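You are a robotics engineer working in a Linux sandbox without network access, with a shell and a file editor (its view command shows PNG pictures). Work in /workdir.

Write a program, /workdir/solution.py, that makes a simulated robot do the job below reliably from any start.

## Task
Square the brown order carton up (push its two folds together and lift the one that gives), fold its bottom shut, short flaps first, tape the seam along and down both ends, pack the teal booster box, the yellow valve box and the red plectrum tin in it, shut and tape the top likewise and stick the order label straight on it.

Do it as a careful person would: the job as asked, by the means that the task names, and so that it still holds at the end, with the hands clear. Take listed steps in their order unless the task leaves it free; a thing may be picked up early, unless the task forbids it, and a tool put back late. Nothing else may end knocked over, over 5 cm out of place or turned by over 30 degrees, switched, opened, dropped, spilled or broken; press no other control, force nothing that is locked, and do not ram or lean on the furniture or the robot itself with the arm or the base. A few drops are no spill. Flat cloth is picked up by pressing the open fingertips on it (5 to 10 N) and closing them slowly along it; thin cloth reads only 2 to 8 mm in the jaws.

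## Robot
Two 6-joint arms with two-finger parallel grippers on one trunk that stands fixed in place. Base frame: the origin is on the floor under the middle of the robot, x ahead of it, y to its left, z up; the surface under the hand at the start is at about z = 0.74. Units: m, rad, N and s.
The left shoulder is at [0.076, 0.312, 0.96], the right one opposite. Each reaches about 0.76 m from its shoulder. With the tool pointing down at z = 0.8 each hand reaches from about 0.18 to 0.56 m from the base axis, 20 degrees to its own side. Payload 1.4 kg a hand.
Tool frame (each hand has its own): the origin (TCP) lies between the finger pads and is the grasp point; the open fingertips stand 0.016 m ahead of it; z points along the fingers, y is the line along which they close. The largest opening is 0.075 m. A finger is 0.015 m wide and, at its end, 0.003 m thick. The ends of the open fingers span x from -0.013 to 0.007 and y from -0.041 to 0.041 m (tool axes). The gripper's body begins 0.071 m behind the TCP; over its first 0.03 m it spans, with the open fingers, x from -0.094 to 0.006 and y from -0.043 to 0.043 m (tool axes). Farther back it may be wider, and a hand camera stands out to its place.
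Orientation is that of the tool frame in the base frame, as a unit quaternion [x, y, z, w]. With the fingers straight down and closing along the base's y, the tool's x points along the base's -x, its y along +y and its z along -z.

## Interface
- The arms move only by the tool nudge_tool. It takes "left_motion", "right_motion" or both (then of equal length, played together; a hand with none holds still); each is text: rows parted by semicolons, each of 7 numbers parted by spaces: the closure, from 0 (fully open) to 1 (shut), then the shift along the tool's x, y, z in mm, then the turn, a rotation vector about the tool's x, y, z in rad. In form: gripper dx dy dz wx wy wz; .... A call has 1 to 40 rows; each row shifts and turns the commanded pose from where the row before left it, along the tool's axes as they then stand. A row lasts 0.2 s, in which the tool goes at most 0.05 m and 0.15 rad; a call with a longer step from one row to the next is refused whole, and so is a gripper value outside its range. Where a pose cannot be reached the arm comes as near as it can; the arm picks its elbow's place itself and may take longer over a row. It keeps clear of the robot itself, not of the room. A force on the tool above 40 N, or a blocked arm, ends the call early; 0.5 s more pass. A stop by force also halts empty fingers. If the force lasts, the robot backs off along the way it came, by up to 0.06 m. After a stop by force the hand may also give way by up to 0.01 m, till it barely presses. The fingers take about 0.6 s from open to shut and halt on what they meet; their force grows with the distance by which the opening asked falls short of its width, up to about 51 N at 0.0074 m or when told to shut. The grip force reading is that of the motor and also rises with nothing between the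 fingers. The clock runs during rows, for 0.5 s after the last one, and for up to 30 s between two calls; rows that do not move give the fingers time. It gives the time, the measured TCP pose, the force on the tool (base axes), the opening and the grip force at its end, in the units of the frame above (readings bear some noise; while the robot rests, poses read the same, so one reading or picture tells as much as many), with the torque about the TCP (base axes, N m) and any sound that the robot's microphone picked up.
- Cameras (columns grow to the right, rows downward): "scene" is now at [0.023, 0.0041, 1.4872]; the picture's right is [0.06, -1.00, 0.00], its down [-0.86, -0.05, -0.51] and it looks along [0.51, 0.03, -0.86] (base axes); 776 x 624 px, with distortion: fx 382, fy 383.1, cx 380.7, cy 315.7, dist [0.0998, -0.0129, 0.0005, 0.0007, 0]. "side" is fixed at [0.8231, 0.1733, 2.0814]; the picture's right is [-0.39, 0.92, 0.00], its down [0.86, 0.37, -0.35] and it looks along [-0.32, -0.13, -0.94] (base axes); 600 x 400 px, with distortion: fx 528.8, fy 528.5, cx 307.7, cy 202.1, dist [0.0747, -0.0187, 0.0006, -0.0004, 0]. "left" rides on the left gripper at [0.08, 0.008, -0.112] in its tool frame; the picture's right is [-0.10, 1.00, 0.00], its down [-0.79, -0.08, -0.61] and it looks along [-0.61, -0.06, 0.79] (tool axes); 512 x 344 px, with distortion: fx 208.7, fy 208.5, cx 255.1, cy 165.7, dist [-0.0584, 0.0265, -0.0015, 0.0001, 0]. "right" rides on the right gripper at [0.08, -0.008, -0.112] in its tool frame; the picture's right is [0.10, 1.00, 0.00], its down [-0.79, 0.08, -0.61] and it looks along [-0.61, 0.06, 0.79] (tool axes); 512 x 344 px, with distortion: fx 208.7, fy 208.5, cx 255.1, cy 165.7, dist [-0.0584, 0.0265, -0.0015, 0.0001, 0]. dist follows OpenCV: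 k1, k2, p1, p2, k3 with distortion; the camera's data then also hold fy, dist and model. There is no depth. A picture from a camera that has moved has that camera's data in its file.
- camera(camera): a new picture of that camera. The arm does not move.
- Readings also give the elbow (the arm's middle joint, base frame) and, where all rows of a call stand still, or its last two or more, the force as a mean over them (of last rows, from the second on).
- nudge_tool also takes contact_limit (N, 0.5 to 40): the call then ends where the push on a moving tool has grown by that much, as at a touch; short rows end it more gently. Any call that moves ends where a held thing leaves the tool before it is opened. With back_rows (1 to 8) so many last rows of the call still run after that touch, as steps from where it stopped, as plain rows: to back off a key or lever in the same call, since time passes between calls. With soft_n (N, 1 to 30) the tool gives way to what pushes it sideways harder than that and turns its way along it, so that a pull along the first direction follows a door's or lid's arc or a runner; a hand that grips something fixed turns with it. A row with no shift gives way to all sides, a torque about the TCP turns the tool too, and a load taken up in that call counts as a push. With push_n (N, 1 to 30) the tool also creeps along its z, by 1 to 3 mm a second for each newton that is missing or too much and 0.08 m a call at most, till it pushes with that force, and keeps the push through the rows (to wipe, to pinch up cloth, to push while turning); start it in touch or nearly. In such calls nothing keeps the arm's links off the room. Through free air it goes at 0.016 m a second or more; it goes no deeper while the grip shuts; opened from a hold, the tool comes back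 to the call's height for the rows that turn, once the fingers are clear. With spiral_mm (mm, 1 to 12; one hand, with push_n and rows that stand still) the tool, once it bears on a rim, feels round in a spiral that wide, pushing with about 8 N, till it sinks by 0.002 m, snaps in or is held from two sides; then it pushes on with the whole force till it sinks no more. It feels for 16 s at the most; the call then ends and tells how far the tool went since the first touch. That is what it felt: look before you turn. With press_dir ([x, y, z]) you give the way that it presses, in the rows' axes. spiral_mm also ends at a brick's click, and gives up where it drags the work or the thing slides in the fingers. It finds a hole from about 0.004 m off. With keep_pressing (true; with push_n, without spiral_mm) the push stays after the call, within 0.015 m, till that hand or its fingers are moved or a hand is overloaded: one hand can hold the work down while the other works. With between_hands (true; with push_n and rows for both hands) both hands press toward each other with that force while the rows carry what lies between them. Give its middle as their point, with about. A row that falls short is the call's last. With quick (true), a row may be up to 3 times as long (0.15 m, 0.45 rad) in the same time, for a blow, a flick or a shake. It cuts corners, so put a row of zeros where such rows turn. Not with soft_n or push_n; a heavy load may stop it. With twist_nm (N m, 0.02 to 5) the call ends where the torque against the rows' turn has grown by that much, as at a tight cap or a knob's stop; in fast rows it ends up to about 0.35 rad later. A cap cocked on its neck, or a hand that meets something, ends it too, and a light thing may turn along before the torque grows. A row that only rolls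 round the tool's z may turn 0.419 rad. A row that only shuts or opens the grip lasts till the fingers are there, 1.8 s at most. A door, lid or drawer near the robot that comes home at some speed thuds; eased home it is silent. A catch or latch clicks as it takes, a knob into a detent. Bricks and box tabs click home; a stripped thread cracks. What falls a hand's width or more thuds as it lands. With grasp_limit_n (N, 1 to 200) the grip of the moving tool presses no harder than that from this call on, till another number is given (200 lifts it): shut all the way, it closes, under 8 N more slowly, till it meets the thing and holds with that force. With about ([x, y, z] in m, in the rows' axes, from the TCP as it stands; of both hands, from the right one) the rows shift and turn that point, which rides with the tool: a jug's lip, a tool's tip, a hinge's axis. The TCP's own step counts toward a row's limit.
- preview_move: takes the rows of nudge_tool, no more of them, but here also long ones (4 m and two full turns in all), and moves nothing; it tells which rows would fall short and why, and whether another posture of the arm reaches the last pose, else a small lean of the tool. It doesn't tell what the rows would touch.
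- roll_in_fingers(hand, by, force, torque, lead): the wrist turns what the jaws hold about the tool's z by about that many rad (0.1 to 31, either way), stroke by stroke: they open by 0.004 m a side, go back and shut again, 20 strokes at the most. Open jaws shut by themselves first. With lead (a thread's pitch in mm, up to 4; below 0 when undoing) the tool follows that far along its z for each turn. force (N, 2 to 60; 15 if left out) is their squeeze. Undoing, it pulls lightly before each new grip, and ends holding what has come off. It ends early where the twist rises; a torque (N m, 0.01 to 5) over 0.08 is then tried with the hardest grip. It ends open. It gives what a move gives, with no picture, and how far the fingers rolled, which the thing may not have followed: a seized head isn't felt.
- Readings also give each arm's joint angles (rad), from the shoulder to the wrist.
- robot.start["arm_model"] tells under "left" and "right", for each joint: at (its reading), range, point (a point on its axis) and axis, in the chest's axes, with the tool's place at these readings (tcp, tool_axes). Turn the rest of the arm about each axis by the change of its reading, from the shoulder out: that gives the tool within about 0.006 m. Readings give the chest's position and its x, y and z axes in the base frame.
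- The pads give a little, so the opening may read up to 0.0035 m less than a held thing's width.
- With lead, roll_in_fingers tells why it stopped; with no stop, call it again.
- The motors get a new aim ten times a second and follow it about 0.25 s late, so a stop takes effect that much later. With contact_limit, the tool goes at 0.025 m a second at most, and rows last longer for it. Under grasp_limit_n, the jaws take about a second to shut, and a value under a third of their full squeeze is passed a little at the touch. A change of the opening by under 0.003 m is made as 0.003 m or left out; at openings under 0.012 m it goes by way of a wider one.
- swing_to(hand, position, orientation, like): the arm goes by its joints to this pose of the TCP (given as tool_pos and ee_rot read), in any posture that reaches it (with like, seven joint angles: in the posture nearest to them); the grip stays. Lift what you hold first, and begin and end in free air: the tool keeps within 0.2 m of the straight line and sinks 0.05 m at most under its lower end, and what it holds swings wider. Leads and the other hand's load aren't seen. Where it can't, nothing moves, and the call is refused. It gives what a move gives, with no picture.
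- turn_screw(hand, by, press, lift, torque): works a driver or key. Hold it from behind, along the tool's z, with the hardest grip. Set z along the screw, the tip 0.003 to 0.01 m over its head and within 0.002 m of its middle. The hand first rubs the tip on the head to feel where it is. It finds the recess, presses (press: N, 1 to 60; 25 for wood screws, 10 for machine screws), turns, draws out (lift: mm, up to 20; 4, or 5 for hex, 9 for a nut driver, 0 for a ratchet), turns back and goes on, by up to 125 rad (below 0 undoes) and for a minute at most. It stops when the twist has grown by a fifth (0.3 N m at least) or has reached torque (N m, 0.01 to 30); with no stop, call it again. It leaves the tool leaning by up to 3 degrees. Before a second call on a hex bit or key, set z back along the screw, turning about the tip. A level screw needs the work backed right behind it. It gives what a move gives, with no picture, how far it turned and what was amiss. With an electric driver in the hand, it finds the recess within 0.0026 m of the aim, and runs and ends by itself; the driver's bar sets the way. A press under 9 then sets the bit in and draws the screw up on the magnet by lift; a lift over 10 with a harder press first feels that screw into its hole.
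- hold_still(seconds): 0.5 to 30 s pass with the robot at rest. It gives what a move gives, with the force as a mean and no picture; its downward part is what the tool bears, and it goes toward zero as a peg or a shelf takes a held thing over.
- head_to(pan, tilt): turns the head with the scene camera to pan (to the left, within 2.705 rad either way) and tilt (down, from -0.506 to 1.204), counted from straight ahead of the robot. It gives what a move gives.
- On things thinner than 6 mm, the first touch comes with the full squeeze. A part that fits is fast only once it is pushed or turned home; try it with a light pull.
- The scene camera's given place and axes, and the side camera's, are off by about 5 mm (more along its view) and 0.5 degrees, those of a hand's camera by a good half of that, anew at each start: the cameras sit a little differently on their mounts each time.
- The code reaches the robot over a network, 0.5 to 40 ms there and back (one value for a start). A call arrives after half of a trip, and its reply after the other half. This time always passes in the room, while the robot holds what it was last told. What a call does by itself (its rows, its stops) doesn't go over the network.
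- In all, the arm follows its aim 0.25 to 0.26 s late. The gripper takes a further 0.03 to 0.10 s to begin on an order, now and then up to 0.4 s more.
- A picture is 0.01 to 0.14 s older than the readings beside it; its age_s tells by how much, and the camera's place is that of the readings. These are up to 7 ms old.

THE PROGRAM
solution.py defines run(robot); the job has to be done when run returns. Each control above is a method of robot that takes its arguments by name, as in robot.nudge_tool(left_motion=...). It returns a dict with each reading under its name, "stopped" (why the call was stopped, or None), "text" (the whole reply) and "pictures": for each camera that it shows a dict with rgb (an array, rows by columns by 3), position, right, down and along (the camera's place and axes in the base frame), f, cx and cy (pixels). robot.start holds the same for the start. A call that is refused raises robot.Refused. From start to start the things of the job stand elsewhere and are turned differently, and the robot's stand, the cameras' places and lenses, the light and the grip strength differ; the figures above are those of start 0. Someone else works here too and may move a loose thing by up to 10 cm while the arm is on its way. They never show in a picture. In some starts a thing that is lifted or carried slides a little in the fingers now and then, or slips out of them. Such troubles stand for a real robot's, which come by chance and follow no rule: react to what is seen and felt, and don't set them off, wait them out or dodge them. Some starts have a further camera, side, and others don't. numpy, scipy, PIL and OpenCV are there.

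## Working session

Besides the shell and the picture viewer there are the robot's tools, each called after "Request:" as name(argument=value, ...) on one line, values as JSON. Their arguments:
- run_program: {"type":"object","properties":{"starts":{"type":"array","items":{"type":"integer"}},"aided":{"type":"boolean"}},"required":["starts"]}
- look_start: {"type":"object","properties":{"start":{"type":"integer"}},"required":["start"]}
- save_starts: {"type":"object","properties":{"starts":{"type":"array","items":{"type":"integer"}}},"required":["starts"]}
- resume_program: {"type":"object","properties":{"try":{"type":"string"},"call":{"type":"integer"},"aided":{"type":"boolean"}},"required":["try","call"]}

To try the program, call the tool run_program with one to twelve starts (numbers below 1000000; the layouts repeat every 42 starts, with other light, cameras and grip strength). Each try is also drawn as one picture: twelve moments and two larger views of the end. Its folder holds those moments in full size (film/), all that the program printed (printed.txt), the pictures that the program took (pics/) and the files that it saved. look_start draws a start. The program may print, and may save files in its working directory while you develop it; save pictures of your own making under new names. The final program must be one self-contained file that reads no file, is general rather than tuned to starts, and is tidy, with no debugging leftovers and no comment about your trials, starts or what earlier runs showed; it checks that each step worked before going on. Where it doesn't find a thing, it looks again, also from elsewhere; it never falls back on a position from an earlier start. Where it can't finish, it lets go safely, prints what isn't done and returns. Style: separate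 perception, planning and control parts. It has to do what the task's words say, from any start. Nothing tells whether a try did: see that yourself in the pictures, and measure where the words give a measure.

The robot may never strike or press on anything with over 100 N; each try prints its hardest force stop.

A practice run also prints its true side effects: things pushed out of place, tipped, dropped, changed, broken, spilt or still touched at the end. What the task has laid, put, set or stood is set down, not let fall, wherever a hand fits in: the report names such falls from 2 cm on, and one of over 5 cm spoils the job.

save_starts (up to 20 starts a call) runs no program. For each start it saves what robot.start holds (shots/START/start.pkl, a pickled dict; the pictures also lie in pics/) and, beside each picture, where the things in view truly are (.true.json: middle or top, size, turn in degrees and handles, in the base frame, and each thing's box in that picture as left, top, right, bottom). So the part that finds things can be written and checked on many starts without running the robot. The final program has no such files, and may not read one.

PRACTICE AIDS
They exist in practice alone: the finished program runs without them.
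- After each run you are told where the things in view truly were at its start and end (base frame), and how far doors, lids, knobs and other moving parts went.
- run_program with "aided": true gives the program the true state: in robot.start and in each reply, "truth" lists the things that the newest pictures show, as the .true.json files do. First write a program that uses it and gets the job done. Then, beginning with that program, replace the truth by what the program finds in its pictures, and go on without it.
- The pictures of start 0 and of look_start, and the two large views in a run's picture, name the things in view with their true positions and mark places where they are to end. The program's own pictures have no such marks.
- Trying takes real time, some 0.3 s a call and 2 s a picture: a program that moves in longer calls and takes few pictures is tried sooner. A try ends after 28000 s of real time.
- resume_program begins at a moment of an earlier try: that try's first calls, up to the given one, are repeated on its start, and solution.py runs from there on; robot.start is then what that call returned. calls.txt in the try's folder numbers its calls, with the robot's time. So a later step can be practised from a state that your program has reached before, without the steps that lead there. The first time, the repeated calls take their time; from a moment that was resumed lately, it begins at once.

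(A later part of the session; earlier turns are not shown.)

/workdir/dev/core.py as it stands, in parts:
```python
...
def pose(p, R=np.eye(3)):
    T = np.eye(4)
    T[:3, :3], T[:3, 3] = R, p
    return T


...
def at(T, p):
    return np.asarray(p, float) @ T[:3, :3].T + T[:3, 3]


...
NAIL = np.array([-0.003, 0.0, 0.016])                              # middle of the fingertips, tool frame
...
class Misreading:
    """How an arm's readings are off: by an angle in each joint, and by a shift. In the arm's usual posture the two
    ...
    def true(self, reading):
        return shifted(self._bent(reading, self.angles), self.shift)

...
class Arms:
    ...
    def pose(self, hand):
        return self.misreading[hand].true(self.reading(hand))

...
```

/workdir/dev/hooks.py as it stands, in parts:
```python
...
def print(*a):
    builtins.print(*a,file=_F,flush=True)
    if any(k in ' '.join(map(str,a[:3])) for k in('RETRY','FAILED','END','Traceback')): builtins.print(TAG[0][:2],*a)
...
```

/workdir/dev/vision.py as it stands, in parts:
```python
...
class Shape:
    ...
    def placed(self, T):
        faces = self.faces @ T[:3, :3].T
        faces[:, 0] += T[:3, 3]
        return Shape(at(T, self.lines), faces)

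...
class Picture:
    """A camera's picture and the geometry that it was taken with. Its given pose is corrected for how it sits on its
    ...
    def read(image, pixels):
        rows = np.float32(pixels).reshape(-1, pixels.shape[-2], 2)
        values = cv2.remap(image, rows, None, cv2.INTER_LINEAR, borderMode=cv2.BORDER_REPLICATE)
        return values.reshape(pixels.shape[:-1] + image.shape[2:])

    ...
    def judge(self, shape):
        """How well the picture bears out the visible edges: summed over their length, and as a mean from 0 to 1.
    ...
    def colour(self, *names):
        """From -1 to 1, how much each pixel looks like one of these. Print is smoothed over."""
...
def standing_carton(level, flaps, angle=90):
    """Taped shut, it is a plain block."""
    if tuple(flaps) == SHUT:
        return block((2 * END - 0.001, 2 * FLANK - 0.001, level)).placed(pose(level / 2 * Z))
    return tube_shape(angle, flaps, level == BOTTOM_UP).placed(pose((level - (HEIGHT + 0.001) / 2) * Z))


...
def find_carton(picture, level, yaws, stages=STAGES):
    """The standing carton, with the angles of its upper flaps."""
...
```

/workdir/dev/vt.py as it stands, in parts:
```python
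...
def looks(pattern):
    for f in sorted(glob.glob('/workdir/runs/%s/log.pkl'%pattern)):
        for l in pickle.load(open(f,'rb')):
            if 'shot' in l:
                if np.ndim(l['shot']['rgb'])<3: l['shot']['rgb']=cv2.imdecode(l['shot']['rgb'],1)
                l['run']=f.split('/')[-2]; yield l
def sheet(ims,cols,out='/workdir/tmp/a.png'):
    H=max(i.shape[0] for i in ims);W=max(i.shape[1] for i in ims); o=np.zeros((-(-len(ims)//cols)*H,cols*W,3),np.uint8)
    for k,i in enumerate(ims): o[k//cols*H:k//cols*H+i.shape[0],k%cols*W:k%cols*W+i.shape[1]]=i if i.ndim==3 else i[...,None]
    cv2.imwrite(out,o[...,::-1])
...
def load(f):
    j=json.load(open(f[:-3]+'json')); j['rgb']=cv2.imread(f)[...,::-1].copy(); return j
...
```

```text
truly, at the end (base frame, m): brown order carton middle [0.356, -0.038, 0.792], turned 156.0 degrees; teal booster box middle [0.38, 0.079, 0.767], turned -23.0 degrees; brown order carton inside top [0.388, 0.032, 0.748], turned 156.0 degrees; yellow valve box middle [0.326, 0.011, 0.767], turned -18.0 degrees; red plectrum tin middle [0.424, -0.019, 0.758], turned 157.0 degrees; order label middle [0.374, 0.005, 0.846], turned -114.0 degrees; cress seedling middle [0.25, -0.67, 0.913], turned 80.0 degrees; kitchen scale tare button middle [0.544, 0.595, 0.899], slid to -0.0 (shut 0.0, open 0.002); red tape gun middle [0.5, -0.338, 0.769], turned 1.0 degrees; order tray middle [0.497, 0.297, 0.746], turned -109.0 degrees; heated propagator warmth selector middle [0.45, -0.771, 0.894], turned to 0.0 degrees (shut 0.0, open 150.0); brown order carton right top flap middle [0.319, 0.065, 0.839], turned to 89.9 degrees (shut 90.0, open 0.0); brown order carton right wall middle [0.283, 0.079, 0.792], turned to 87.6 degrees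 (shut 90.0, open 0.0); brown order carton back top flap middle [0.398, 0.07, 0.843], turned to 90.1 degrees (shut 90.0, open 0.0); brown order carton back wall middle [0.414, 0.104, 0.792], turned to 92.4 degrees (shut 90.0, open 0.0)
truly, parts that move: kitchen scale tare button slides from 0 (shut) to 2 (open) mm: -0 at the start, -0 to -0 on the way, -0 at the end; brown order carton right wall turns from 90 (shut) to 0 (open) degrees: 2 at the start, 2 to 135 on the way, 87.6 at the end; brown order carton right bottom flap turns from 90 (shut) to 0 (open) degrees: -0 at the start, -0 to 156.8 on the way, 89.7 at the end; brown order carton right top flap turns from 90 (shut) to 0 (open) degrees: -0 at the start, -1.2 to 129.5 on the way, 89.9 at the end; brown order carton back wall turns from 90 (shut) to 0 (open) degrees: 178 at the start, 45 to 178 on the way, 92.4 at the end; brown order carton back bottom flap turns from 90 (shut) to 0 (open) degrees: 0 at the start, -14.2 to 90.5 on the way, 90 at the end; brown order carton back top flap turns from 90 (shut) to 0 (open) degrees: 0 at the start, -3 to 90.3 on the way, 90.1 at the end; heated propagator warmth selector turns from 0 (shut) to 150 (open) degrees: 0 at the start, 0 to 0 on the way, 0 at the end
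14 END 1172.1 real 2369

start 11: the program ran to its end; ended at 1232 s after 902 calls; force stops 1, the hardest at 40 N; side effects: none; picture: runs/085_start11/film.png
truly, at the start (base frame, m): brown order carton middle [0.331, -0.045, 0.742], turned -95.0 degrees; teal booster box middle [0.303, 0.25, 0.765], turned -90.0 degrees; brown order carton inside top [0.287, -0.041, 0.818], turned -95.0 degrees; yellow valve box middle [0.386, 0.25, 0.764], turned -90.0 degrees; red plectrum tin middle [0.468, 0.25, 0.755], turned -90.0 degrees; order label middle [0.527, -0.242, 0.815], turned -105.0 degrees; brown order carton left wall middle [0.334, -0.01, 0.748], turned to 2.0 degrees (shut 90.0, open 0.0); kitchen scale tare button middle [0.444, 0.545, 0.899], slid to -0.0 (shut 0.0, open 0.002); brown order carton front bottom flap middle [0.242, -0.037, 0.742], turned to 0.0 degrees (shut 90.0, open 0.0); brown order carton left bottom flap middle [0.249, -0.003, 0.748], turned to 0.0 degrees (shut 90.0, open 0.0); brown order carton back wall middle [0.319, -0.194, 0.751], turned to 178.0 degrees (shut 90.0, open 0.0); brown order carton front top flap middle [0.42, -0.052, 0.742], turned to 0.0 degrees (shut 90.0, open 0.0); brown order carton left top flap middle [0.419, -0.017, 0.748], turned to 0.0 degrees (shut 90.0, open 0.0); brown order carton back bottom flap middle [0.23, -0.187, 0.751], turned to 0.0 degrees (shut 90.0, open 0.0); brown order carton back top flap middle [0.407, -0.201, 0.751], turned to 0.0 degrees (shut 90.0, open 0.0); kitchen scale middle [0.53, 0.6, 0.889], turned -90.0 degrees
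truly, at the end (base frame, m): brown order carton middle [0.391, -0.078, 0.792], turned 154.0 degrees; teal booster box middle [0.417, 0.036, 0.767], turned -20.0 degrees; brown order carton inside top [0.424, -0.009, 0.748], turned 154.0 degrees; yellow valve box middle [0.366, -0.034, 0.767], turned -18.0 degrees; red plectrum tin middle [0.46, -0.063, 0.758], turned 156.0 degrees; order label middle [0.412, -0.037, 0.845], turned -117.0 degrees; kitchen scale tare button middle [0.444, 0.545, 0.899], slid to -0.0 (shut 0.0, open 0.002); cress seedling middle [0.15, -0.72, 0.913], turned 80.0 degrees; red tape gun middle [0.396, -0.403, 0.769], turned -1.0 degrees; order tray middle [0.385, 0.25, 0.746], turned -90.0 degrees; kitchen scale middle [0.53, 0.6, 0.889], turned -90.0 degrees; heated propagator warmth selector middle [0.35, -0.821, 0.894], turned to 0.0 degrees (shut 0.0, open 150.0); label feeder middle [0.552, -0.248, 0.777], turned -105.0 degrees
truly, parts that move: brown order carton left wall turns from 90 (shut) to 0 (open) degrees: 2 at the start, 2 to 135 on the way, 87.4 at the end; kitchen scale tare button slides from 0 (shut) to 2 (open) mm: -0 at the start, -0 to -0 on the way, -0 at the end; brown order carton front bottom flap turns from 90 (shut) to 0 (open) degrees: 0 at the start, -0.8 to 90.4 on the way, 90 at the end; brown order carton left bottom flap turns from 90 (shut) to 0 (open) degrees: 0 at the start, 0 to 152.5 on the way, 89.7 at the end; brown order carton back wall turns from 90 (shut) to 0 (open) degrees: 178 at the start, 45 to 178 on the way, 92.6 at the end; brown order carton front top flap turns from 90 (shut) to 0 (open) degrees: 0 at the start, -1.5 to 90.3 on the way, 90.2 at the end; brown order carton left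 top flap turns from 90 (shut) to 0 (open) degrees: 0 at the start, 0 to 151.5 on the way, 90.8 at the end; brown order carton back bottom flap turns from 90 (shut) to 0 (open) degrees: 0 at the start, -15.7 to 90.4 on the way, 90 at the end
14    RETRY 1148.2 the hands cannot get to the carton
14 END 1229.5 real 2608

start 12: the program ran to its end; ended at 1205 s after 919 calls; force stops 0; side effects: none; picture: runs/085_start12/film.png
truly, at the start (base frame, m): brown order carton middle [0.492, 0.115, 0.742], turned -92.0 degrees; teal booster box middle [0.403, 0.35, 0.765], turned -90.0 degrees; brown order carton inside top [0.448, 0.117, 0.818], turned -92.0 degrees; yellow valve box middle [0.486, 0.35, 0.764], turned -90.0 degrees; red plectrum tin middle [0.568, 0.35, 0.755], turned -90.0 degrees; order label middle [0.689, -0.115, 0.815], turned -71.0 degrees; brown order carton back bottom flap middle [0.398, -0.031, 0.751], turned to 0.0 degrees (shut 90.0, open 0.0); brown order carton right bottom flap middle [0.4, -0.067, 0.744], turned to -0.0 degrees (shut 90.0, open 0.0); brown order carton front bottom flap middle [0.403, 0.118, 0.742], turned to 0.0 degrees (shut 90.0, open 0.0); brown order carton left bottom flap middle [0.409, 0.153, 0.748], turned to 0.0 degrees (shut 90.0, open 0.0); brown order carton back wall middle [0.486, -0.035, 0.751], turned to 178.0 degrees (shut 90.0, open 0.0); brown order carton right wall middle [0.485, -0.07, 0.744], turned to 2.0 degrees (shut 90.0, open 0.0); kitchen scale tare button middle [0.544, 0.645, 0.899], slid to -0.0 (shut 0.0, open 0.002); brown order carton left wall middle [0.493, 0.15, 0.748], turned to 2.0 degrees (shut 90.0, open 0.0); brown order carton back top flap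 middle [0.575, -0.038, 0.751], turned to 0.0 degrees (shut 90.0, open 0.0); brown order carton right top flap middle [0.57, -0.073, 0.744], turned to -0.0 degrees (shut 90.0, open 0.0)
truly, at the end (base frame, m): brown order carton middle [0.392, -0.037, 0.792], turned 166.0 degrees; teal booster box middle [0.393, 0.078, 0.767], turned -17.0 degrees; brown order carton inside top [0.411, 0.037, 0.748], turned 166.0 degrees; yellow valve box middle [0.352, 0.005, 0.767], turned -11.0 degrees; red plectrum tin middle [0.461, -0.007, 0.758], turned 179.0 degrees; order label middle [0.401, 0.008, 0.845], turned -104.0 degrees; cress seedling middle [0.25, -0.62, 0.913], turned 80.0 degrees; order tray middle [0.485, 0.35, 0.746], turned -90.0 degrees; kitchen scale tare button middle [0.544, 0.645, 0.899], slid to -0.0 (shut 0.0, open 0.002); red tape gun middle [0.501, -0.266, 0.769], turned -1.0 degrees; heated propagator lamp switch middle [0.53, -0.714, 0.885], turned to -0.0 degrees (shut 0.0, open 48.0); brown order carton right top flap middle [0.336, 0.057, 0.839], turned to 89.9 degrees (shut 90.0, open 0.0); brown order carton back wall middle [0.422, 0.114, 0.792], turned to 92.6 degrees (shut 90.0, open 0.0); brown order carton right wall middle [0.299, 0.065, 0.792], turned to 87.4 degrees (shut 90.0, open 0.0); brown order carton back top flap middle [0.413, 0.077, 0.843], turned to 90.1 degrees (shut 90.0, open 0.0)
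truly, parts that move: brown order carton back bottom flap turns from 90 (shut) to 0 (open) degrees: 0 at the start, -14.6 to 90.4 on the way, 90 at the end; brown order carton right bottom flap turns from 90 (shut) to 0 (open) degrees: -0 at the start, -0 to 154.7 on the way, 89.7 at the end; brown order carton front bottom flap turns from 90 (shut) to 0 (open) degrees: 0 at the start, -0.9 to 90.4 on the way, 90 at the end; brown order carton left bottom flap turns from 90 (shut) to 0 (open) degrees: 0 at the start, 0 to 154.5 on the way, 89.7 at the end; brown order carton back wall turns from 90 (shut) to 0 (open) degrees: 178 at the start, 45 to 178 on the way, 92.6 at the end; brown order carton right wall turns from 90 (shut) to 0 (open) degrees: 2 at the start, 2 to 135 on the way, 87.4 at the end; kitchen scale tare button slides from 0 (shut) to 2 (open) mm: -0 at the start, -0 to -0 on the way, -0 at the end; brown order carton left wall turns from 90 (shut) to 0 (open) degrees: 2 at the start, 2 to 135 on the way, 87.4 at the end
1:    RETRY 169.2 the fingertip slipped over the fold
14 END 1202.9 real 2436

start 13: the program ran to its end; ended at 566 s after 373 calls; force stops 0; side effects: none; picture: runs/085_start13/film.png
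truly, at the start (base frame, m): brown order carton middle [0.499, 0.017, 0.742], turned -85.0 degrees; teal booster box middle [0.549, 0.253, 0.765], turned 77.0 degrees; brown order carton inside top [0.454, 0.013, 0.818], turned -85.0 degrees; yellow valve box middle [0.468, 0.272, 0.764], turned 77.0 degrees; red plectrum tin middle [0.388, 0.291, 0.755], turned 77.0 degrees; order label middle [0.719, -0.2, 0.815], turned -90.0 degrees; order tray middle [0.469, 0.272, 0.746], turned 77.0 degrees; brown order carton left bottom flap middle [0.411, 0.045, 0.748], turned to 0.0 degrees (shut 90.0, open 0.0); brown order carton front bottom flap middle [0.41, 0.01, 0.742], turned to 0.0 degrees (shut 90.0, open 0.0); brown order carton back bottom flap middle [0.422, -0.14, 0.751], turned to 0.0 degrees (shut 90.0, open 0.0); brown order carton left wall middle [0.496, 0.052, 0.748], turned to 2.0 degrees (shut 90.0, open 0.0); brown order carton right bottom flap middle [0.429, -0.174, 0.744], turned to -0.0 degrees (shut 90.0, open 0.0); brown order carton back wall middle [0.511, -0.132, 0.751], turned to 178.0 degrees (shut 90.0, open 0.0); brown order carton left top flap middle [0.581, 0.059, 0.748], turned to 0.0 degrees (shut 90.0, open 0.0); brown order carton right wall middle [0.514, -0.168, 0.744], turned to 2.0 degrees (shut 90.0, open 0.0); brown order carton front top flap middle [0.587, 0.024, 0.742], turned to 0.0 degrees (shut 90.0, open 0.0)
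truly, at the end (base frame, m): brown order carton middle [0.386, -0.111, 0.866], turned -27.0 degrees; teal booster box middle [0.549, 0.253, 0.765], turned 77.0 degrees; brown order carton inside top [0.421, -0.042, 0.911], turned -27.0 degrees; yellow valve box middle [0.468, 0.272, 0.764], turned 77.0 degrees; red plectrum tin middle [0.388, 0.291, 0.755], turned 77.0 degrees; order label middle [0.719, -0.2, 0.815], turned -90.0 degrees; cress seedling middle [0.3, -0.67, 0.913], turned 80.0 degrees; moisture meter middle [-0.031, -0.668, 0.873], turned 170.0 degrees; order tray middle [0.469, 0.272, 0.746], turned 77.0 degrees; brown order carton front bottom flap middle [0.4, -0.084, 0.94], turned to 53.0 degrees (shut 90.0, open 0.0); kitchen scale tare button middle [0.594, 0.595, 0.899], slid to -0.0 (shut 0.0, open 0.002); red tape gun middle [0.566, -0.383, 0.769], turned 55.0 degrees; brown order carton front top flap middle [0.386, -0.109, 0.778], turned to 2.1 degrees (shut 90.0, open 0.0); heated propagator warmth selector middle [0.5, -0.771, 0.894], turned to 0.0 degrees (shut 0.0, open 150.0)
truly, parts that move: brown order carton left bottom flap turns from 90 (shut) to 0 (open) degrees: 0 at the start, 0 to 163.9 on the way, 98.8 at the end; brown order carton front bottom flap turns from 90 (shut) to 0 (open) degrees: 0 at the start, -0.6 to 90.5 on the way, 53 at the end; brown order carton back bottom flap turns from 90 (shut) to 0 (open) degrees: 0 at the start, -12.8 to 90.5 on the way, 53.2 at the end; brown order carton left wall turns from 90 (shut) to 0 (open) degrees: 2 at the start, 2 to 135 on the way, 87.4 at the end; brown order carton right bottom flap turns from 90 (shut) to 0 (open) degrees: -0 at the start, -0 to 163.4 on the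 way, 98.5 at the end; brown order carton back wall turns from 90 (shut) to 0 (open) degrees: 178 at the start, 45 to 178 on the way, 92.6 at the end; brown order carton left top flap turns from 90 (shut) to 0 (open) degrees: 0 at the start, 0 to 1.4 on the way, 1.1 at the end; brown order carton right wall turns from 90 (shut) to 0 (open) degrees: 2 at the start, 2 to 135 on the way, 87.4 at the end
5:    RETRY 467.5 stopped in row 7 (right hand): the held thing left the tool; the commanded pose is now the measured one
5:    > gun_at_hand FAILED the thing is out of view []
5:    RETRY 485.0 the thing is out of view
5:    > gun_at_hand FAILED the thing is out of view []
5:    RETRY 502.7 the thing is out of view
5:    > gun_at_hand FAILED the thing is out of view []
5:    RETRY 519.8 the thing is out of view
5:    > gun_at_hand FAILED the thing is out of view []
5:    RETRY 537.1 the thing is out of view
5:    > gun_at_hand FAILED the thing is out of view []
5:    RETRY 555.9 the thing is out of view
5: FAILED 5:taping the bottom the thing is out of view
```

```bash
cd /workdir; grep -n "" runs/085_start41/detail.txt | sed -n '/^[0-9]*:2:/,/RETRY/p' | cut -c1-190 | head -40; echo; sed -n '/^5:/,$p' runs/085_start13/detail.txt | cut -c1-170 | head -24
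```

```text
31:2:standing the carton on end 209.8 real 539
32:   > carton_stands 209.8 False
33:   > tube 209.8 [451 -13] -87 a 93 err [ 0 -4] -0.2 92.2 sup 0.83
34:   > carton_has_moved 233.1 False 0.119 5.731 -3.2 0.341 33.946 0.826
35:   width 0.0025
36:   pinch 236.9 miss [-2  0  0] [ 4  2 14] F [0 0 0] [ 1  1 -2]
37:   > carton 251.0 [472 -56] -105 0 0 0 0 err [-3  3] -0.4 90  sup 0.88
38:3:folding the short flaps of the bottom 251.0 real 665
39:  ! reach left -0.211 [ 0.244  0.962  0.244  1.747  0.834 -1.598] t 251.0
40:   started 268.8 [0.395, -0.037, 0.866] -104.0 90 bb=-5 lb=15 lw=89 rb=24 miss [2 7 2] [ 1 -2  3] F [-1 -4 -3] [ 1  3 -3]
41:   deep 272.1 [0.379, -0.081, 0.866] -102.0 90 bb=-6 lb=22 lw=89 rb=126 miss [ 0 21 11] [ -7 -19  -3] F [ 2  2 -9] [-1 -2 -4]
42:  ! reach left -0.211 [ 0.244  0.962  0.244  1.747  0.834 -1.598] t 283.0
43:  ! reach left -0.078 [ 0.242  0.856  0.442  1.614  0.856 -1.456] t 285.1
44:   > carton 291.6 [ 453 -114] -99 102 81 -3 0 err [-2  2] -0.3 90 bb=-5 rb=76 sup 0.85
45:   turning left -0.0767 -0.5736
46:   turned 312.7 [0.415, -0.131, 0.869] -35.0 91 bb=-5 lb=10 lw=86 rb=76 miss [-3  1  2] [ 1 -1  3] F [ 2 -1 -2] [ 0  0 -2]
47:   > carton 320.3 [461 -71] -35 108 78 0 0 err [-4 -1] -0.5 90  sup 0.81
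48:4:folding the long flaps of the bottom 320.3 real 837
49:   > carton 320.3 [462 -71] -35 12 78 0 0 err [-4 -1] -0.6 90  sup 0.85
50:   play -0.0054 0.0027
51:   8 342.2 L [-1 89 10] [-1  5 -5] [ 0 -7  0] R [  4 -67  67] [ 4  1 12] [ 0  9 -3]
52:   18 343.4 L [-1 97  9] [-1 13 -6] [  0 -10  -1] R [  8 -54  73] [ 8  0 19] [ 0 13 -6]
53:   30 344.7 L [  1 110   7] [ 1 26 -8] [  0 -13  -1] R [ 20 -31  86] [20  2 35] [-1 13 -9]
54:   RETRY 347.3 a long flap is stuck

5:taping the bottom 422.6 real 1030
   > gun 422.6 [ 451 -365  769] 0 err [-1  2  0] 0 0.988
   > gun 422.6 [ 452 -365  769] 0 err [0 2 0] 0 0.988
   > gun_at_hand 433.5 [ 445 -363  771] -1 err [-7  4  2] -1 1.0
   width 0.0218
   > gun 449.0 [ 509 -448  769] 50 err [-4  3  0] -1 0.994
   > carton 449.0 [422 -45] -27 96 99 51 54 err [-1 -1] -0.4 90 fb=53 sup 0.77
   > gun 449.0 [ 510 -449  769] 50 err [-3  2  0] -1 0.989
   > gun_at_hand 461.6 [ 502 -447  773] 50 err [-11   4   4] -1 1.0
   width 0.0218
  ! 467.5 stopped in row 7 (right hand): the held thing left the tool; the commanded pose is now the measured one
   RETRY 467.5 stopped in row 7 (right hand): the held thing left the tool; the commanded pose is now the measured one
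   > gun 476.8 [ 522 -468  769] 55 err [-5  2  0] 0 0.996
   > gun 476.8 [ 523 -468  769] 55 err [-4  2  0] 0 0.992
   > gun_at_hand FAILED the thing is out of view []
   RETRY 485.0 the thing is out of view
   > gun 494.6 [ 523 -469  769] 55 err [-4  1  0] 0 0.996
   > gun 494.6 [ 523 -468  769] 55 err [-4  2  0] 0 0.994
   > gun_at_hand FAILED the thing is out of view []
   RETRY 502.7 the thing is out of view
   > gun_at_hand FAILED the thing is out of view []
   RETRY 519.8 the thing is out of view
   > gun 529.4 [ 522 -468  769] 54 err [-5  2  0] -1 0.996
   > gun_at_hand FAILED the thing is out of view []
```

```bash
cd /workdir; cat > tmp/v1.py <<'E'
exec(open('/workdir/dev/vt.py').read())
ims=[]
for l in looks('085_start41'):
    if l['what']=='carton' and 285<l['t']<325 and l['cam']=='scene' and len(ims)<2: 
        if not ims or l['t']>300: ims.append(cv2.resize(l['shot']['rgb'][60:330,300:660],(480,360)))
for l in looks('085_start13'):
    if l['what']=='gun_at_hand' and l['t']>470 and len(ims)<3: ims.append(l['shot']['rgb']); print(l['state']['right_tool_pos'],l['state']['right_joint angles'])
sheet(ims,3)
E
python3 tmp/v1.py; grep -n "reach\|PV" runs/085_start13/detail.txt | tail -3
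```

```text
[0.5475, -0.4516, 0.8668] [-0.382, 0.899, 0.0, 0.988, 1.164, 1.583, 1.768]
43:  ! reach left -0.065 [ 0.2    0.601  0.872  1.601  0.866 -1.519] t 259.8
46:  ! reach left -0.065 [ 0.2    0.601  0.872  1.601  0.866 -1.519] t 290.5
```

View /workdir/tmp/a.png

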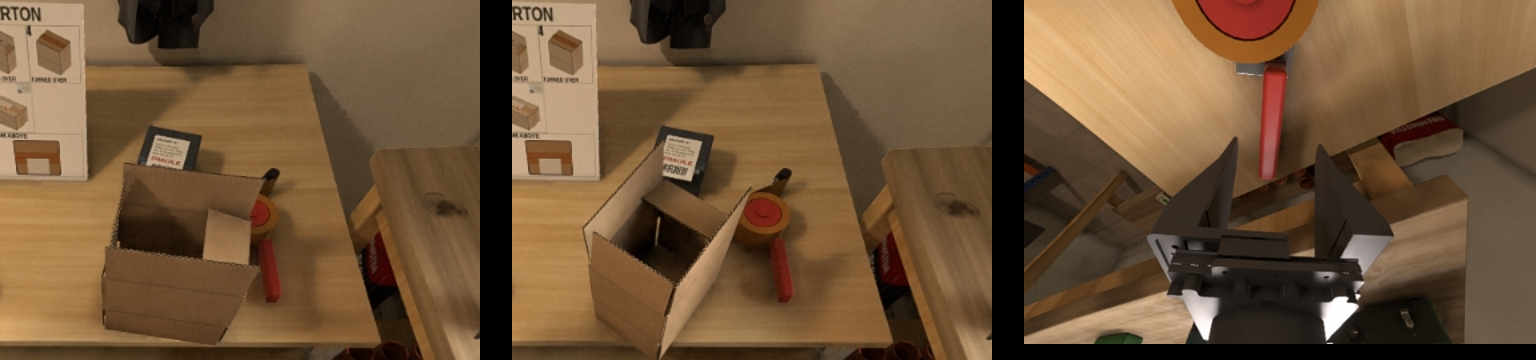

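```bash
cd /workdir; cat > tmp/v2.py <<'E'
exec(open('/workdir/dev/vt.py').read())
def note(*a): pass
for l in looks('085_start41'):
    if l['what']=='carton' and 285<l['t']<325 and l['cam']=='scene':
        P=Picture(l['shot'],l['mount']); lv,yaw=l['args']; f=find_carton(P,lv,(yaw-32,yaw+33,8))
        print(l['t'],f.angles,round(f.evidence,1),f.pose[:2,3],[ (a,round(P.judge(standing_carton(lv,[a,*f.angles[1:]]).placed(f.pose))[0])) for a in (0,3,6,9,12,15,30,60,75,90,102,108)])
E
python3 tmp/v2.py
```

```text
291.6 [102  81  -3   0] 60.2 [ 0.453 -0.114] [(0, 50), (3, 51), (6, 54), (9, 57), (12, 55), (15, 55), (30, 55), (60, 55), (75, 56), (90, 56), (102, 58), (108, 57)]
320.3 [108  78   0   0] 66.6 [ 0.461 -0.071] [(0, 46), (3, 46), (6, 48), (9, 50), (12, 53), (15, 51), (30, 48), (60, 48), (75, 49), (90, 49), (102, 48), (108, 51)]
320.3 [12 78  0  0] 69.6 [ 0.462 -0.071] [(0, 47), (3, 47), (6, 49), (9, 53), (12, 55), (15, 52), (30, 50), (60, 50), (75, 49), (90, 49), (102, 48), (108, 53)]
```

```bash
cd /workdir; sed -n '/^7:/,/RETRY/p' runs/085_start6/detail.txt | grep -v "> item \|item_is" | cut -c1-150 | head -48
```

```text
7:packing the teal booster box 589.8 real 1261
   packing [ 0.394 -0.028] -24.5843 0 (np.int64(1), np.int64(-9), np.int64(0)) 0.5692
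   > carton 589.8 [395 -28] -25 3 3 0 3 err [ 5 -1] -0.7 90  sup 0.81
   packing [ 0.395 -0.028] -24.7121 0 (np.int64(1), np.int64(-9), np.int64(0)) 0.565
   > item_at_hand 616.1 [353 253 766] -90 err [0 3 1] 0 0.786
   teal booster box width 0.0547 tilt 0 (np.int64(1), np.int64(-9), np.int64(0)) [ 0.001 -0.    -0.001]
   > carton_has_moved 628.1 False 0.025 2.484 12.228 0.564 28.493 0.75
   down 634.4 [0.365, -0.086, 0.792] 151.0 90 bb=90 fb=90 lb=90 lw=87 rb=92 miss [-6 11  5] [ 0 -2  7] F [ 0 -1 -2] [ 1  0 -3]
      teal booster box [-38.  33.  28.] -4 0 [0.747, 0.789]
      order label [301. -28.  75.] -76 0 [0.814, 0.816]
8:packing the yellow valve box 646.2 real 1350
   > carton 646.2 [394 -36] -39 0 3 0 0 err [4 0] -0.0 90  sup 0.85
   packing [ 0.394 -0.036] -39.0095 0 (np.int64(1), np.int64(-3), np.int64(0)) 0.1158
   packing [ 0.394 -0.036] -39.0734 0 (np.int64(1), np.int64(-3), np.int64(0)) 0.1152
   > item_at_hand 666.6 [399 270 766] -112 err [14 31  2] -23 0.401
   yellow valve box width 0.0384 tilt 0 (np.int64(1), np.int64(-3), np.int64(0)) [0.002 0.001 0.   ]
   > carton_has_moved 679.1 False 0.038 10.06 2.642 0.435 30.119 0.748
  PV 681.9 left hand would fall short: row 14 (row 14: joint 4 at its end (1 is at the shoulder); short by 0.004 m and 0.14 rad; another post
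   down 686.7 [0.347, -0.111, 0.792] 145.0 90 bb=90 fb=90 lb=90 lw=87 rb=90 miss [ 3  3 39] [ 0 -2  8] F [-2  1  1] [ 1 -1 -4]
  PV 686.7 left hand would fall short: row 1 (row 1: joint 4 at its end (1 is at the shoulder); short by 0.006 m and 0.07 rad; another postur
  PV 688.5 left hand would fall short: row 1 (row 1: joint 4 at its end (1 is at the shoulder); short by 0.003 m and 0.14 rad; another postur
      teal booster box [-48.  16.  28.] 14 0 [0.747, 0.789]
      yellow valve box [-18. -41.  27.] 27 3 [0.744, 0.79]
      order label [294.  54.  75.] -62 0 [0.814, 0.816]
  PV 692.6 left hand would fall short: row 1 (row 1: joint 4 at its end (1 is at the shoulder); short by 0.013 m and 0.122 rad; another postu
9:packing the red plectrum tin 701.1 real 1447
   > carton 701.1 [394 -42] -32 0 3 0 0 err [3 0] -0.3 90  sup 0.84
   packing [ 0.394 -0.042] -32.3487 25 (np.int64(-1), np.int64(24), np.int64(0)) 0.0069
   packing [ 0.394 -0.042] -32.3852 25 (np.int64(-1), np.int64(24), np.int64(0)) 0.0069
   > item_at_hand 719.7 [520 258 754] -90 err [ 2  8 -1] 0 0.629
   red plectrum tin width 0.0513 tilt 25 (np.int64(-1), np.int64(24), np.int64(0)) [ 0.002 -0.001 -0.   ]
   down 735.3 [0.356, -0.11, 0.792] 147.0 90 bb=90 fb=90 lb=90 lw=87 rb=90 miss [ 9 -7 35] [ 0 -3  9] F [  2  -4 -11] [ 1 -1 -4]
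      teal booster box [-47.  25.  28.] 8 0 [0.747, 0.789]
      yellow valve box [-22. -34.  27.] 20 3 [0.744, 0.79]
      red plectrum tin [ 69. -36.  37.] 0 28 [0.747, 0.806]
      order label [294.  24.  75.] -69 0 [0.814, 0.816]
10:folding the short flaps of the top 745.0 real 1523
   > carton 745.0 [392 -48] -34 0 3 0 0 err [4 1] 0.2 90  sup 0.83
   turning left -0.0767 -0.866
   turned 763.5 [0.327, -0.032, 0.792] 85.0 90 fb=90 lb=90 lw=87 rb=90 miss [ 4 -4  2] [ 0 -3  9] F [-1  2  0] [ 1 -1 -5]
   > carton 770.2 [404 -35] -95 0 0 0 0 err [4 0] -0.1 90 lw=87 sup 0.84
   started 783.9 [0.327, -0.032, 0.792] 85.0 90 bb=90 fb=90 lb=90 lt=18 lw=87 rt=21 miss [ 1  6 -1] [ 1 -4 -1] F [ 0 -4 -3] [ 0  4 -3]
   deep 787.2 [0.327, -0.032, 0.792] 85.0 90 bb=90 fb=90 lb=90 lt=120 lw=87 rt=130 miss [ 4 -4  6] [ 5  7 13] F [ 1  5 -6] [  1  -4 -10]
   turning left -0.0767 -0.866
   turned 822.3 [0.381, -0.098, 0.792] 149.0 90 bb=90 fb=90 lb=90 lt=72 lw=87 rt=78 miss [ 2 -1  1] [-2  1  2] F [0 0 0] [ 0  0 -2]
   > carton 829.2 [417 -29] -31 75 75 0 0 err [5 1] -0.3 90  sup 0.87
11:folding the long flaps of the top 829.2 real 1652
   play 0.0001 0.0061
```

```bash
cd /workdir; sed -n '/^7:/,/RETRY/p' runs/085_start10/detail.txt | grep "packing\|^      \|deep\|started\|reach\|^   [0-9]* [0-9.]* L" | cut -c1-150 | tail -24
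```

```text
7:packing the teal booster box 612.6 real 1362
   packing [ 0.4  -0.05] -30.0 6 (np.int64(1), np.int64(-6), np.int64(18)) 8.1614
   packing [ 0.399 -0.061] -29.8049 10 (np.int64(1), np.int64(-6), np.int64(18)) 9.7251
      teal booster box [ 4. 29. 28.] -2 0 [0.747, 0.789]
      order label [411. -47.  75.] -38 0 [0.814, 0.816]
8:packing the yellow valve box 713.7 real 1535
   packing [ 0.38 -0.09] 0.0 4 (np.int64(1), np.int64(0), np.int64(0)) 4.4891
   packing [ 0.377 -0.094] 0.4063 4 (np.int64(1), np.int64(0), np.int64(0)) 3.5968
      teal booster box [ 2. 19. 28.] -3 0 [0.747, 0.789]
      yellow valve box [-25. -57.  27.] 1 4 [0.744, 0.79]
9:packing the red plectrum tin 788.1 real 1668
   packing [ 0.4 -0.1] 0.0 25 (np.int64(1), np.int64(24), np.int64(0)) 0.7185
   packing [ 0.401 -0.11 ] -0.0069 25 (np.int64(1), np.int64(24), np.int64(0)) 0.0527
      teal booster box [ 8. 19. 28.] -2 0 [0.747, 0.789]
      yellow valve box [-19. -60.  27.] 0 4 [0.744, 0.79]
      red plectrum tin [ 65. -45.  38.] 4 30 [0.747, 0.808]
   started 912.6 [0.343, -0.087, 0.792] 81.0 90 bb=90 fb=90 lb=90 lt=18 lw=88 rb=90 rt=23 miss [0 2 4] [-1 -4 -1] F [-1 -3 -3] [ 1  4 -3]
   deep 916.0 [0.343, -0.087, 0.792] 81.0 90 bb=90 fb=90 lb=90 lt=125 lw=88 rt=131 miss [2 1 7] [5 4 8] F [ 1  4 -7] [ 0 -4 -9]
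   8 985.5 L [-57  62  -2] [-5  4  2] [ 1 -6 -3] R [-28 -67  59] [-3  0  5] [ 2 12 -2]
   18 986.7 L [-57  67  -3] [-5  9  2] [ 1 -8 -3] R [-25 -53  62] [ 0 -1  7] [ 2 16 -5]
   30 988.0 L [-58  74  -4] [-6 15  1] [ 1 -9 -3] R [-30 -35  67] [-5  0 16] [ 3 18 -9]
   42 989.3 L [-56  83  -4] [-4 24  0] [  1 -10  -3] R [ -9 -32  41] [ 16 -12  -2] [  0  21 -11]
   55 990.7 L [-60  87  -4] [-8 29  1] [  2 -10  -3] R [ -1 -32  14] [ 24 -29 -20] [ -3  15 -10]
```

```bash
cd /workdir; for d in runs/083_start* runs/085_start*; do python3 - $d <<'E'
import sys,re
t=open(sys.argv[1]+'/detail.txt').read()
if '10:folding' not in t: sys.exit()
p=t[t.index('7:packing'):t.index('10:folding')]; q=t[t.index('10:folding'):]
o=[]
for n in('teal booster box','yellow valve box','red plectrum tin'):
    m=re.findall(r'      %s \[\s*(-?\d+)\.\s+(-?\d+)\.\s+(-?\d+)\.\] (-?\d+) (\d+)'%n,p); w=re.findall(n+r' width \S+ tilt (\d+) \S+ np.int64\((-?\d+)\), np.int64\((-?\d+)',p)
    o.append('%-17s %-9s'%(','.join(m[0]) if m else '-',','.join(w[-1]) if w else ''))
d=re.findall(r'deep.*lt=(\d+).*rt=(\d+)',q)
print(sys.argv[1][5:].replace('_start','/').ljust(7),*o,d[:1],re.findall(r'turned.*lt=(\d+).*rt=(\d+)',q)[:1])
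E
done; cat > tmp/v1.py <<'E'
exec(open('/workdir/dev/vt.py').read())
ims=[]
for l in looks('085_start6'):
    if l['what']=='item_at_hand' and 'yellow' in l['args'][0]:
        P=Picture(l['shot']); ims+=[l['shot']['rgb'],np.uint8(127*(P.colour('yellow')+1))]
for l in looks('085_start31'):
    if l['what']=='label_is_gone' and len(ims)<3: ims.append(l['shot']['rgb'])
sheet(ims,3)
E
python3 tmp/v1.py; sed -n '/^14:/,/RETRY/p' runs/085_start31/detail.txt | cut -c1-150
```

```text
083/1   -30,31,28,1,4     2,3,9     -48,-49,27,5,0    0,6,0     54,-35,18,1,0     25,24,0   [('143', '129')] [('90', '78')]
083/17  3,44,27,2,3       0,0,0     -44,-43,27,1,0    0,0,0     57,-39,18,0,0     25,24,0   [('129', '132')] [('77', '79')]
083/2   -31,34,28,0,4     0,0,0     -45,-47,27,2,0    0,3,0     58,-38,18,0,0     25,24,0   [('149', '129')] [('94', '78')]
083/20  -24,34,28,0,3     0,-9,0    -40,-49,27,5,0    0,0,0     59,-38,18,0,0     25,24,0   [('148', '129')] [('92', '78')]
083/28  -25,35,28,0,4     0,0,0     -36,-48,27,5,0    0,0,0     60,-34,18,2,0     25,24,0   [('145', '129')] [('92', '77')]
083/3   -26,37,28,-1,3    0,0,0     -45,-50,27,3,0    0,0,0     55,-37,18,1,0     25,24,0   [('144', '129')] [('91', '78')]
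083/31  -25,36,28,-1,3    0,0,0     -30,-49,27,2,4    0,-3,0    61,-30,18,4,0     25,24,-6  [('146', '129')] [('92', '77')]
083/5   -22,34,27,-1,3    0,-9,3    -37,-50,27,7,0    0,0,0     61,-36,18,1,0     25,24,0   [('145', '129')] [('91', '77')]
083/7   -23,32,27,-2,3    0,-9,0    -41,-53,27,4,0    0,-3,0    60,-39,18,1,0     25,24,0   [('142', '129')] [('89', '77')]
083/8   -22,37,28,-2,3    0,-9,0    -38,-48,27,5,0    0,-3,0    58,-36,18,1,0     25,24,0   [('156', '129')] [('94', '78')]
085/10  4,29,28,-2,0      10,-6,18  -25,-57,27,1,4    4,0,0     65,-45,38,4,30    25,24,0   [('125', '131')] [('75', '78')]
085/11  -24,32,28,3,3     0,3,0     -37,-54,27,7,0    0,-3,0    61,-39,18,2,0     25,24,0   [('147', '129')] [('91', '77')]
085/12  -22,36,28,-2,3    0,-9,0    -40,-46,27,2,0    0,-3,0    64,-33,18,13,0    25,24,0   [('143', '129')] [('88', '78')]
085/17  -25,39,28,-1,3    0,0,0     -40,-46,27,1,0    0,0,0     55,-35,18,1,0     25,24,0   [('147', '129')] [('92', '77')]
085/20  -20,35,27,-1,3    0,-9,0    -39,-48,27,3,0    0,0,0     57,-37,18,-2,0    25,24,0   [('142', '129')] [('88', '77')]
085/31  -26,29,28,2,4     0,0,0     -35,-52,27,5,0    0,-3,0    62,-39,18,3,0     25,24,-6  [('149', '129')] [('93', '78')]
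085/4   -26,35,28,0,3     6,6,15    -49,-46,27,2,0    0,6,0     58,-36,18,3,0     25,21,0   [('146', '129')] [('90', '78')]
085/6   -38,33,28,-4,0    0,-9,0    -18,-41,27,27,3   0,-3,0    69,-36,37,0,28    25,24,0   [('120', '130')] [('72', '78')]
085/8   -21,34,28,-4,3    0,-9,0    -38,-51,27,5,0    0,-3,0    60,-34,18,2,0     25,24,0   [('146', '129')] [('91', '78')]
085/9   -22,37,28,-1,3    0,-6,0    -43,-47,27,6,0    0,0,0     59,-34,18,2,0     25,24,0   [('148', '129')] [('91', '77')]
14:sticking the label on 1126.0 real 2228
   plan [0.44 0.02] -30.0 -1 0 0.0865
  PV 1143.6 right hand would fall short: row 4 (row 4: joint 4 at its end (1 is at the shoulder); short by 0.017 m and 0.105 rad; another post
  ! swing_to right 1153.5 (np.float64(0.44736078649006034), np.float64(109.49372318321738))
   > carton 1156.1 [441  14] -30 93 93 90 90 err [ 3 -1] 0.6 90 rt=90 sup 0.76
   > label_at_hand 1165.7 [ 716 -204  817] -1 err [-3 -4  2] -1 0.649
   pinch 1170.3 [0.405, -0.053, 0.792] 149.0 90 bb=90 bt=90 fb=90 ft=90 lb=90 lt=93 lw=87 miss [-3 -2  0] [ 6 -1  5] F [ 0  0 -1] [-7  1  4]
   width 0.0
   > label_is_gone 1175.9 False 1.0
   RETRY 1175.9 the hand missed the label
```

View /workdir/tmp/a.png

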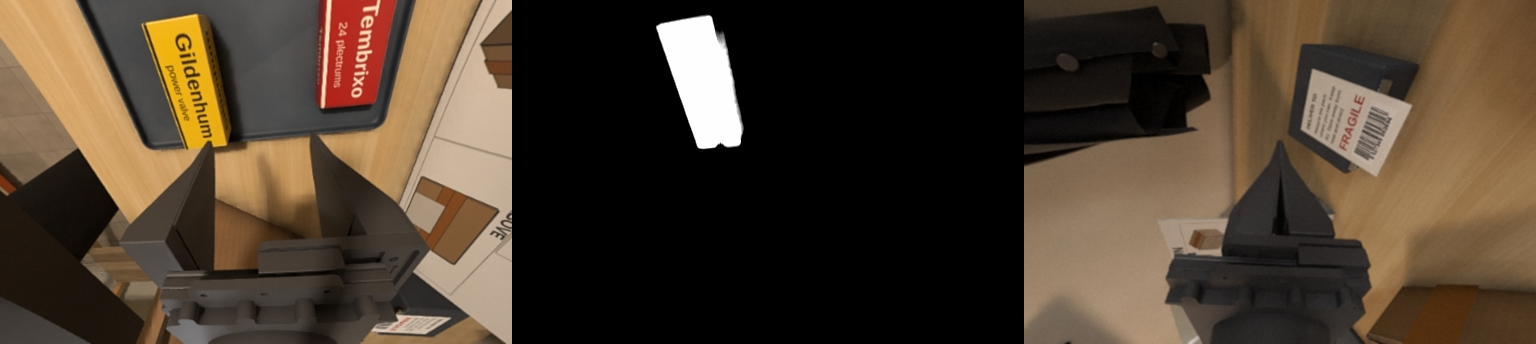

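```bash
cd /workdir; cat dev/q.py; python3 dev/q.py 085_start31 1139 1173 right | cut -c1-200; python3 dev/q.py 085_start6 678 690 left | cut -c1-200;  grep "pinch\|label_at" runs/085_start31/detail.txt | tail -4 | sed 's/bb=.*lw=87//'; grep -h "pinch.*ft=90" runs/085_start{8,17,20,9,11,12,4}/detail.txt | sed 's/.*lw=8.//'
```

```text
"""q.py RUN t0 t1 hand : joints read and aimed at"""
import sys
exec(open('/workdir/dev/vt.py').read())
run,t0,t1,h=sys.argv[1],float(sys.argv[2]),float(sys.argv[3]),sys.argv[4]
for l in pickle.load(open('/workdir/runs/%s/log.pkl'%run,'rb')):
    if 'goal' in l and t0<=l['t']<=t1:
        s=l['state']; R=pose(s[h+'_tool_pos'],Rotation.from_quat(s[h+'_ee_rot']).as_matrix())
        print(l['t'],R[:3,3],solve(h,R)[0].round(2),'aim-read',(solve(h,l['aim'][h])[0]-solve(h,R)[0]).round(2),'goal-read',(solve(h,l['goal'][h][0])[0]-solve(h,R)[0]).round(2),np.array(s[h+'_wrist_force']).round())
1141.1 [ 0.463 -0.059  0.862] [0.41 1.1  0.66 1.37 1.22 0.04] aim-read [ 0.02  0.05  0.   -0.04  0.02  0.01] goal-read [ 0.01 -0.16  0.3  -0.22 -0.    0.02] [-12.  -8.   5.]
1143.6 [ 0.478 -0.05   0.944] [ 0.59  1.01  0.46  1.48  1.63 -0.33] aim-read [ 0.01  0.   -0.04  0.04  0.02 -0.02] goal-read [-0.16 -0.03  0.15 -0.01 -0.41  0.4 ] [-1. -2. -2.]
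1153.5 [ 0.511 -0.095  1.   ] [ 0.55  0.91  0.45  1.49  1.75 -0.75] aim-read [ 0.    0.01 -0.03  0.02  0.01 -0.01] goal-read [-1.25 -1.25  1.49 -0.3  -0.18  0.75] [-1.  0. -1.]
1156.1 [ 0.248 -0.432  1.012] [-0.62 -0.24  1.9   1.21  1.58  0.09] aim-read [-0.   -0.   -0.02  0.01  0.   -0.02] goal-read [-0.08 -0.1   0.04 -0.02 -0.01 -0.09] [-4.  2. -4.]
1163.5 [ 0.635 -0.203  0.908] [ 0.32  0.66  1.73 -0.25  1.86 -1.4 ] aim-read [ 0.01  0.01  0.04 -0.05  0.01 -0.04] goal-read [ 0.02 -0.08  0.17 -0.16  0.01 -0.02] [-7. -1.  2.]
1165.7 [ 0.646 -0.205  0.834] [ 0.31  0.86  1.71 -0.45  1.86 -1.41] aim-read [ 0.01  0.01  0.04 -0.05 -0.01 -0.03] goal-read [ 0.02 -0.06  0.17 -0.17  0.01 -0.01] [-7. -0.  4.]
1167.3 [ 0.682 -0.207  0.824] [ 0.28  0.98  1.52 -0.4   1.82 -1.42] aim-read [ 0.01  0.02  0.04 -0.01 -0.01 -0.03] goal-read [ 0.02 -0.06  0.19 -0.17  0.02 -0.01] [-10.  -3.   3.]
1168.2 [ 0.681 -0.204  0.824] [ 0.29  0.98  1.53 -0.41  1.82 -1.43] aim-read [ 0.01  0.03  0.07 -0.03 -0.   -0.03] goal-read [ 0.01 -0.06  0.18 -0.16  0.02  0.  ] [-1. -0.  4.]
1169.2 [ 0.68  -0.204  0.824] [ 0.29  0.98  1.55 -0.44  1.82 -1.44] aim-read [ 0.02  0.03  0.07 -0.01  0.01 -0.02] goal-read [ 0.01 -0.06  0.16 -0.13  0.02  0.01] [1. 0. 5.]
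1170.3 [ 0.675 -0.205  0.81 ] [ 0.29  1.    1.55 -0.42  1.82 -1.44] aim-read [ 0.02  0.02  0.07 -0.02  0.   -0.02] goal-read [ 0.01 -0.07  0.16 -0.15  0.02  0.01] [ 0. -0.  2.]
679.1 [ 0.405 -0.033  1.011] [ 0.79  0.87  0.44  1.51  1.59 -0.2 ] aim-read [ 0.01  0.01 -0.02  0.   -0.01  0.01] goal-read [-0.   -0.14  0.25 -0.15  0.02  0.31] [ 0. -1.  1.]
681.9 [ 0.393 -0.039  0.885] [ 0.79  1.17  0.38  1.54  1.56 -0.  ] aim-read [-0.   -0.    0.04 -0.02 -0.01  0.01] goal-read [-0.01 -0.14  0.3  -0.2  -0.04  0.11] [-2.  0.  0.]
686.7 [ 0.375 -0.054  0.828] [0.67 1.35 0.36 1.54 1.19 0.49] aim-read [ 0.01  0.05 -0.11  0.06 -0.01 -0.01] goal-read [ 0.12 -0.18  0.43 -0.37  0.18 -0.38] [ 3. -1.  0.]
688.5 [ 0.375 -0.054  0.828] [0.67 1.34 0.38 1.53 1.18 0.49] aim-read [ 0.01  0.06 -0.13  0.08 -0.   -0.01] goal-read [ 0.12 -0.17  0.41 -0.36  0.18 -0.38] [ 3. -2.  0.]
   > label_at_hand 1292.6 [ 717 -204  816] -1 err [-2 -4  1] -1 0.773
   pinch 1297.2 [0.405, -0.053, 0.792] 149.0 90  miss [ 2  0 -1] [4 0 0] F [0 0 0] [-4  0  0]
   > label_at_hand 1323.1 [ 717 -203  816] -1 err [-2 -3  1] -1 0.748
   pinch 1327.8 [0.405, -0.053, 0.792] 149.0 90  miss [-1  2  1] [3 0 1] F [ 0  0 -1] [-2  0  0]
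 miss [-3  7  3] [5 3 9] F [ 1 -1  0] [ 2  0 -2]
 miss [-3  0  2] [ 6  1 11] F [ 1  0 -2] [-1  0 -1]
 miss [-5  3 -1] [ 7  1 11] F [0 0 1] [-2  0 -1]
 miss [1 1 6] [ 4  1 10] F [ 1  1 -2] [ 1  0 -1]
 miss [5 1 2] [ 4  1 10] F [-1  0 -1] [ 4 -1 -4]
 miss [-3  2  4] [ 5  2 10] F [ 0  0 -2] [ 2  0 -2]
 miss [-2 -1  3] [ 8  0 12] F [ 1  0 -2] [ 2  0 -2]
```

```bash
cd /workdir; cat > tmp/v3.py <<'E'
exec(open('/workdir/dev/vt.py').read())
for run in sys.argv[1:]:
    L=pickle.load(open('/workdir/runs/%s/log.pkl'%run,'rb'))
    k=[i for i,l in enumerate(L) if l.get('what')=='label_at_hand'][0]
    m=Misreading('right'); m.angles,m.shift=L[k]['misread']['right']; print(run,np.degrees(m.angles).round(1),m.shift)
    for l in L[k-1:k+9]:
        if 'goal' in l:
            s=l['state']; R=pose(s['right_tool_pos'],Rotation.from_quat(s['right_ee_rot']).as_matrix())
            print(' ',l['t'],((at(m.true(R),NAIL)-at(l['goal']['right'][0],NAIL))*1000).round(),'aim',((at(l['aim']['right'],NAIL)-at(R,NAIL))*1000).round(),s['right_width'],np.array(s['right_wrist_force']).round(),np.array(s['right_moment']).round(1))
E
python3 tmp/v3.py 085_start31 085_start8; cat > tmp/v1.py <<'E'
exec(open('/workdir/dev/vt.py').read())
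ims=[]
for r in('085_start31','085_start8'):
    ims.append([l for l in looks(r) if l['what']=='label_at_hand'][0]['shot']['rgb'])
sheet(ims,2)
E
python3 tmp/v1.py
```

```text
085_start31 [-0.9 -0.2 -0.3 -4.2 -0.4 -0.3] [-0.025  0.003  0.   ]
  1165.7 [12. -5. 11.] aim [-6.  5. -9.] 0.0399 [-7. -0.  4.] [ 0.   0.2 -0.1]
  1167.3 [14. -3. 19.] aim [-12.   2. -23.] 0.0399 [-10.  -3.   3.] [ 0.1 -0.1 -0.1]
  1168.2 [13. -1. 19.] aim [-23.   1. -38.] 0.0399 [-1. -0.  4.] [0.  0.1 0. ]
  1169.2 [12. -0. 19.] aim [-27.   2. -44.] 0.0399 [1. 0. 5.] [0.  0.1 0. ]
  1170.3 [ 6. -1.  5.] aim [-21.   4. -30.] 0.0 [ 0. -0.  2.] [ 0.  -0.1  0. ]
  1175.9 [  1.  -1. -28.] aim [-8.  9. 12.] 0.0 [12.  2.  0.] [0.1 0.1 0. ]
  1177.3 [11. -2. 20.] aim [-12.   3. -22.] 0.0148 [-9. -3. -0.] [ 0.  -0.1  0.1]
  1178.0 [11. -2. 20.] aim [-12.   3. -22.] 0.0148 [-10.  -2.  -1.] [-0.  -0.1  0. ]
085_start8 [ 0.3 -0.  -0.1  2.2  0.3  1.5] [ 0.008 -0.003 -0.004]
  1097.5 [-0. -0.  1.] aim [7. 2. 1.] 0.04 [-4. -2.  3.] [-0.   0.1 -0.1]
  1099.1 [-1.  0.  4.] aim [ 4.  0. -8.] 0.04 [-6. -2.  3.] [ 0.1 -0.  -0.1]
  1100.1 [1. 1. 1.] aim [ 3. -1. -8.] 0.04 [-7. -3.  3.] [ 0.1 -0.1 -0. ]
  1101.0 [5. 3. 9.] aim [ -2.  -4. -18.] 0.0 [-4. -1.  4.] [ 0.   0.  -0.1]
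  1106.9 [ -1.  -2. -12.] aim [ 0.  1. 18.] 0.0 [ 9.  3. -1.] [0.  0.1 0. ]
  1112.6 [-2.  1.  2.] aim [ 1.  0. -2.] 0.0 [ -1. -10.  -0.] [0.1 0.1 0.1]
  1117.4 [1. 2. 7.] aim [ -3.  -3. -13.] 0.0 [ 0. -1.  4.] [-0.1  0.1  0. ]
  1123.5 [2. 2. 6.] aim [ -3.  -3. -12.] 0.0 [1. 0. 4.] [-0.1  0.1  0. ]
```

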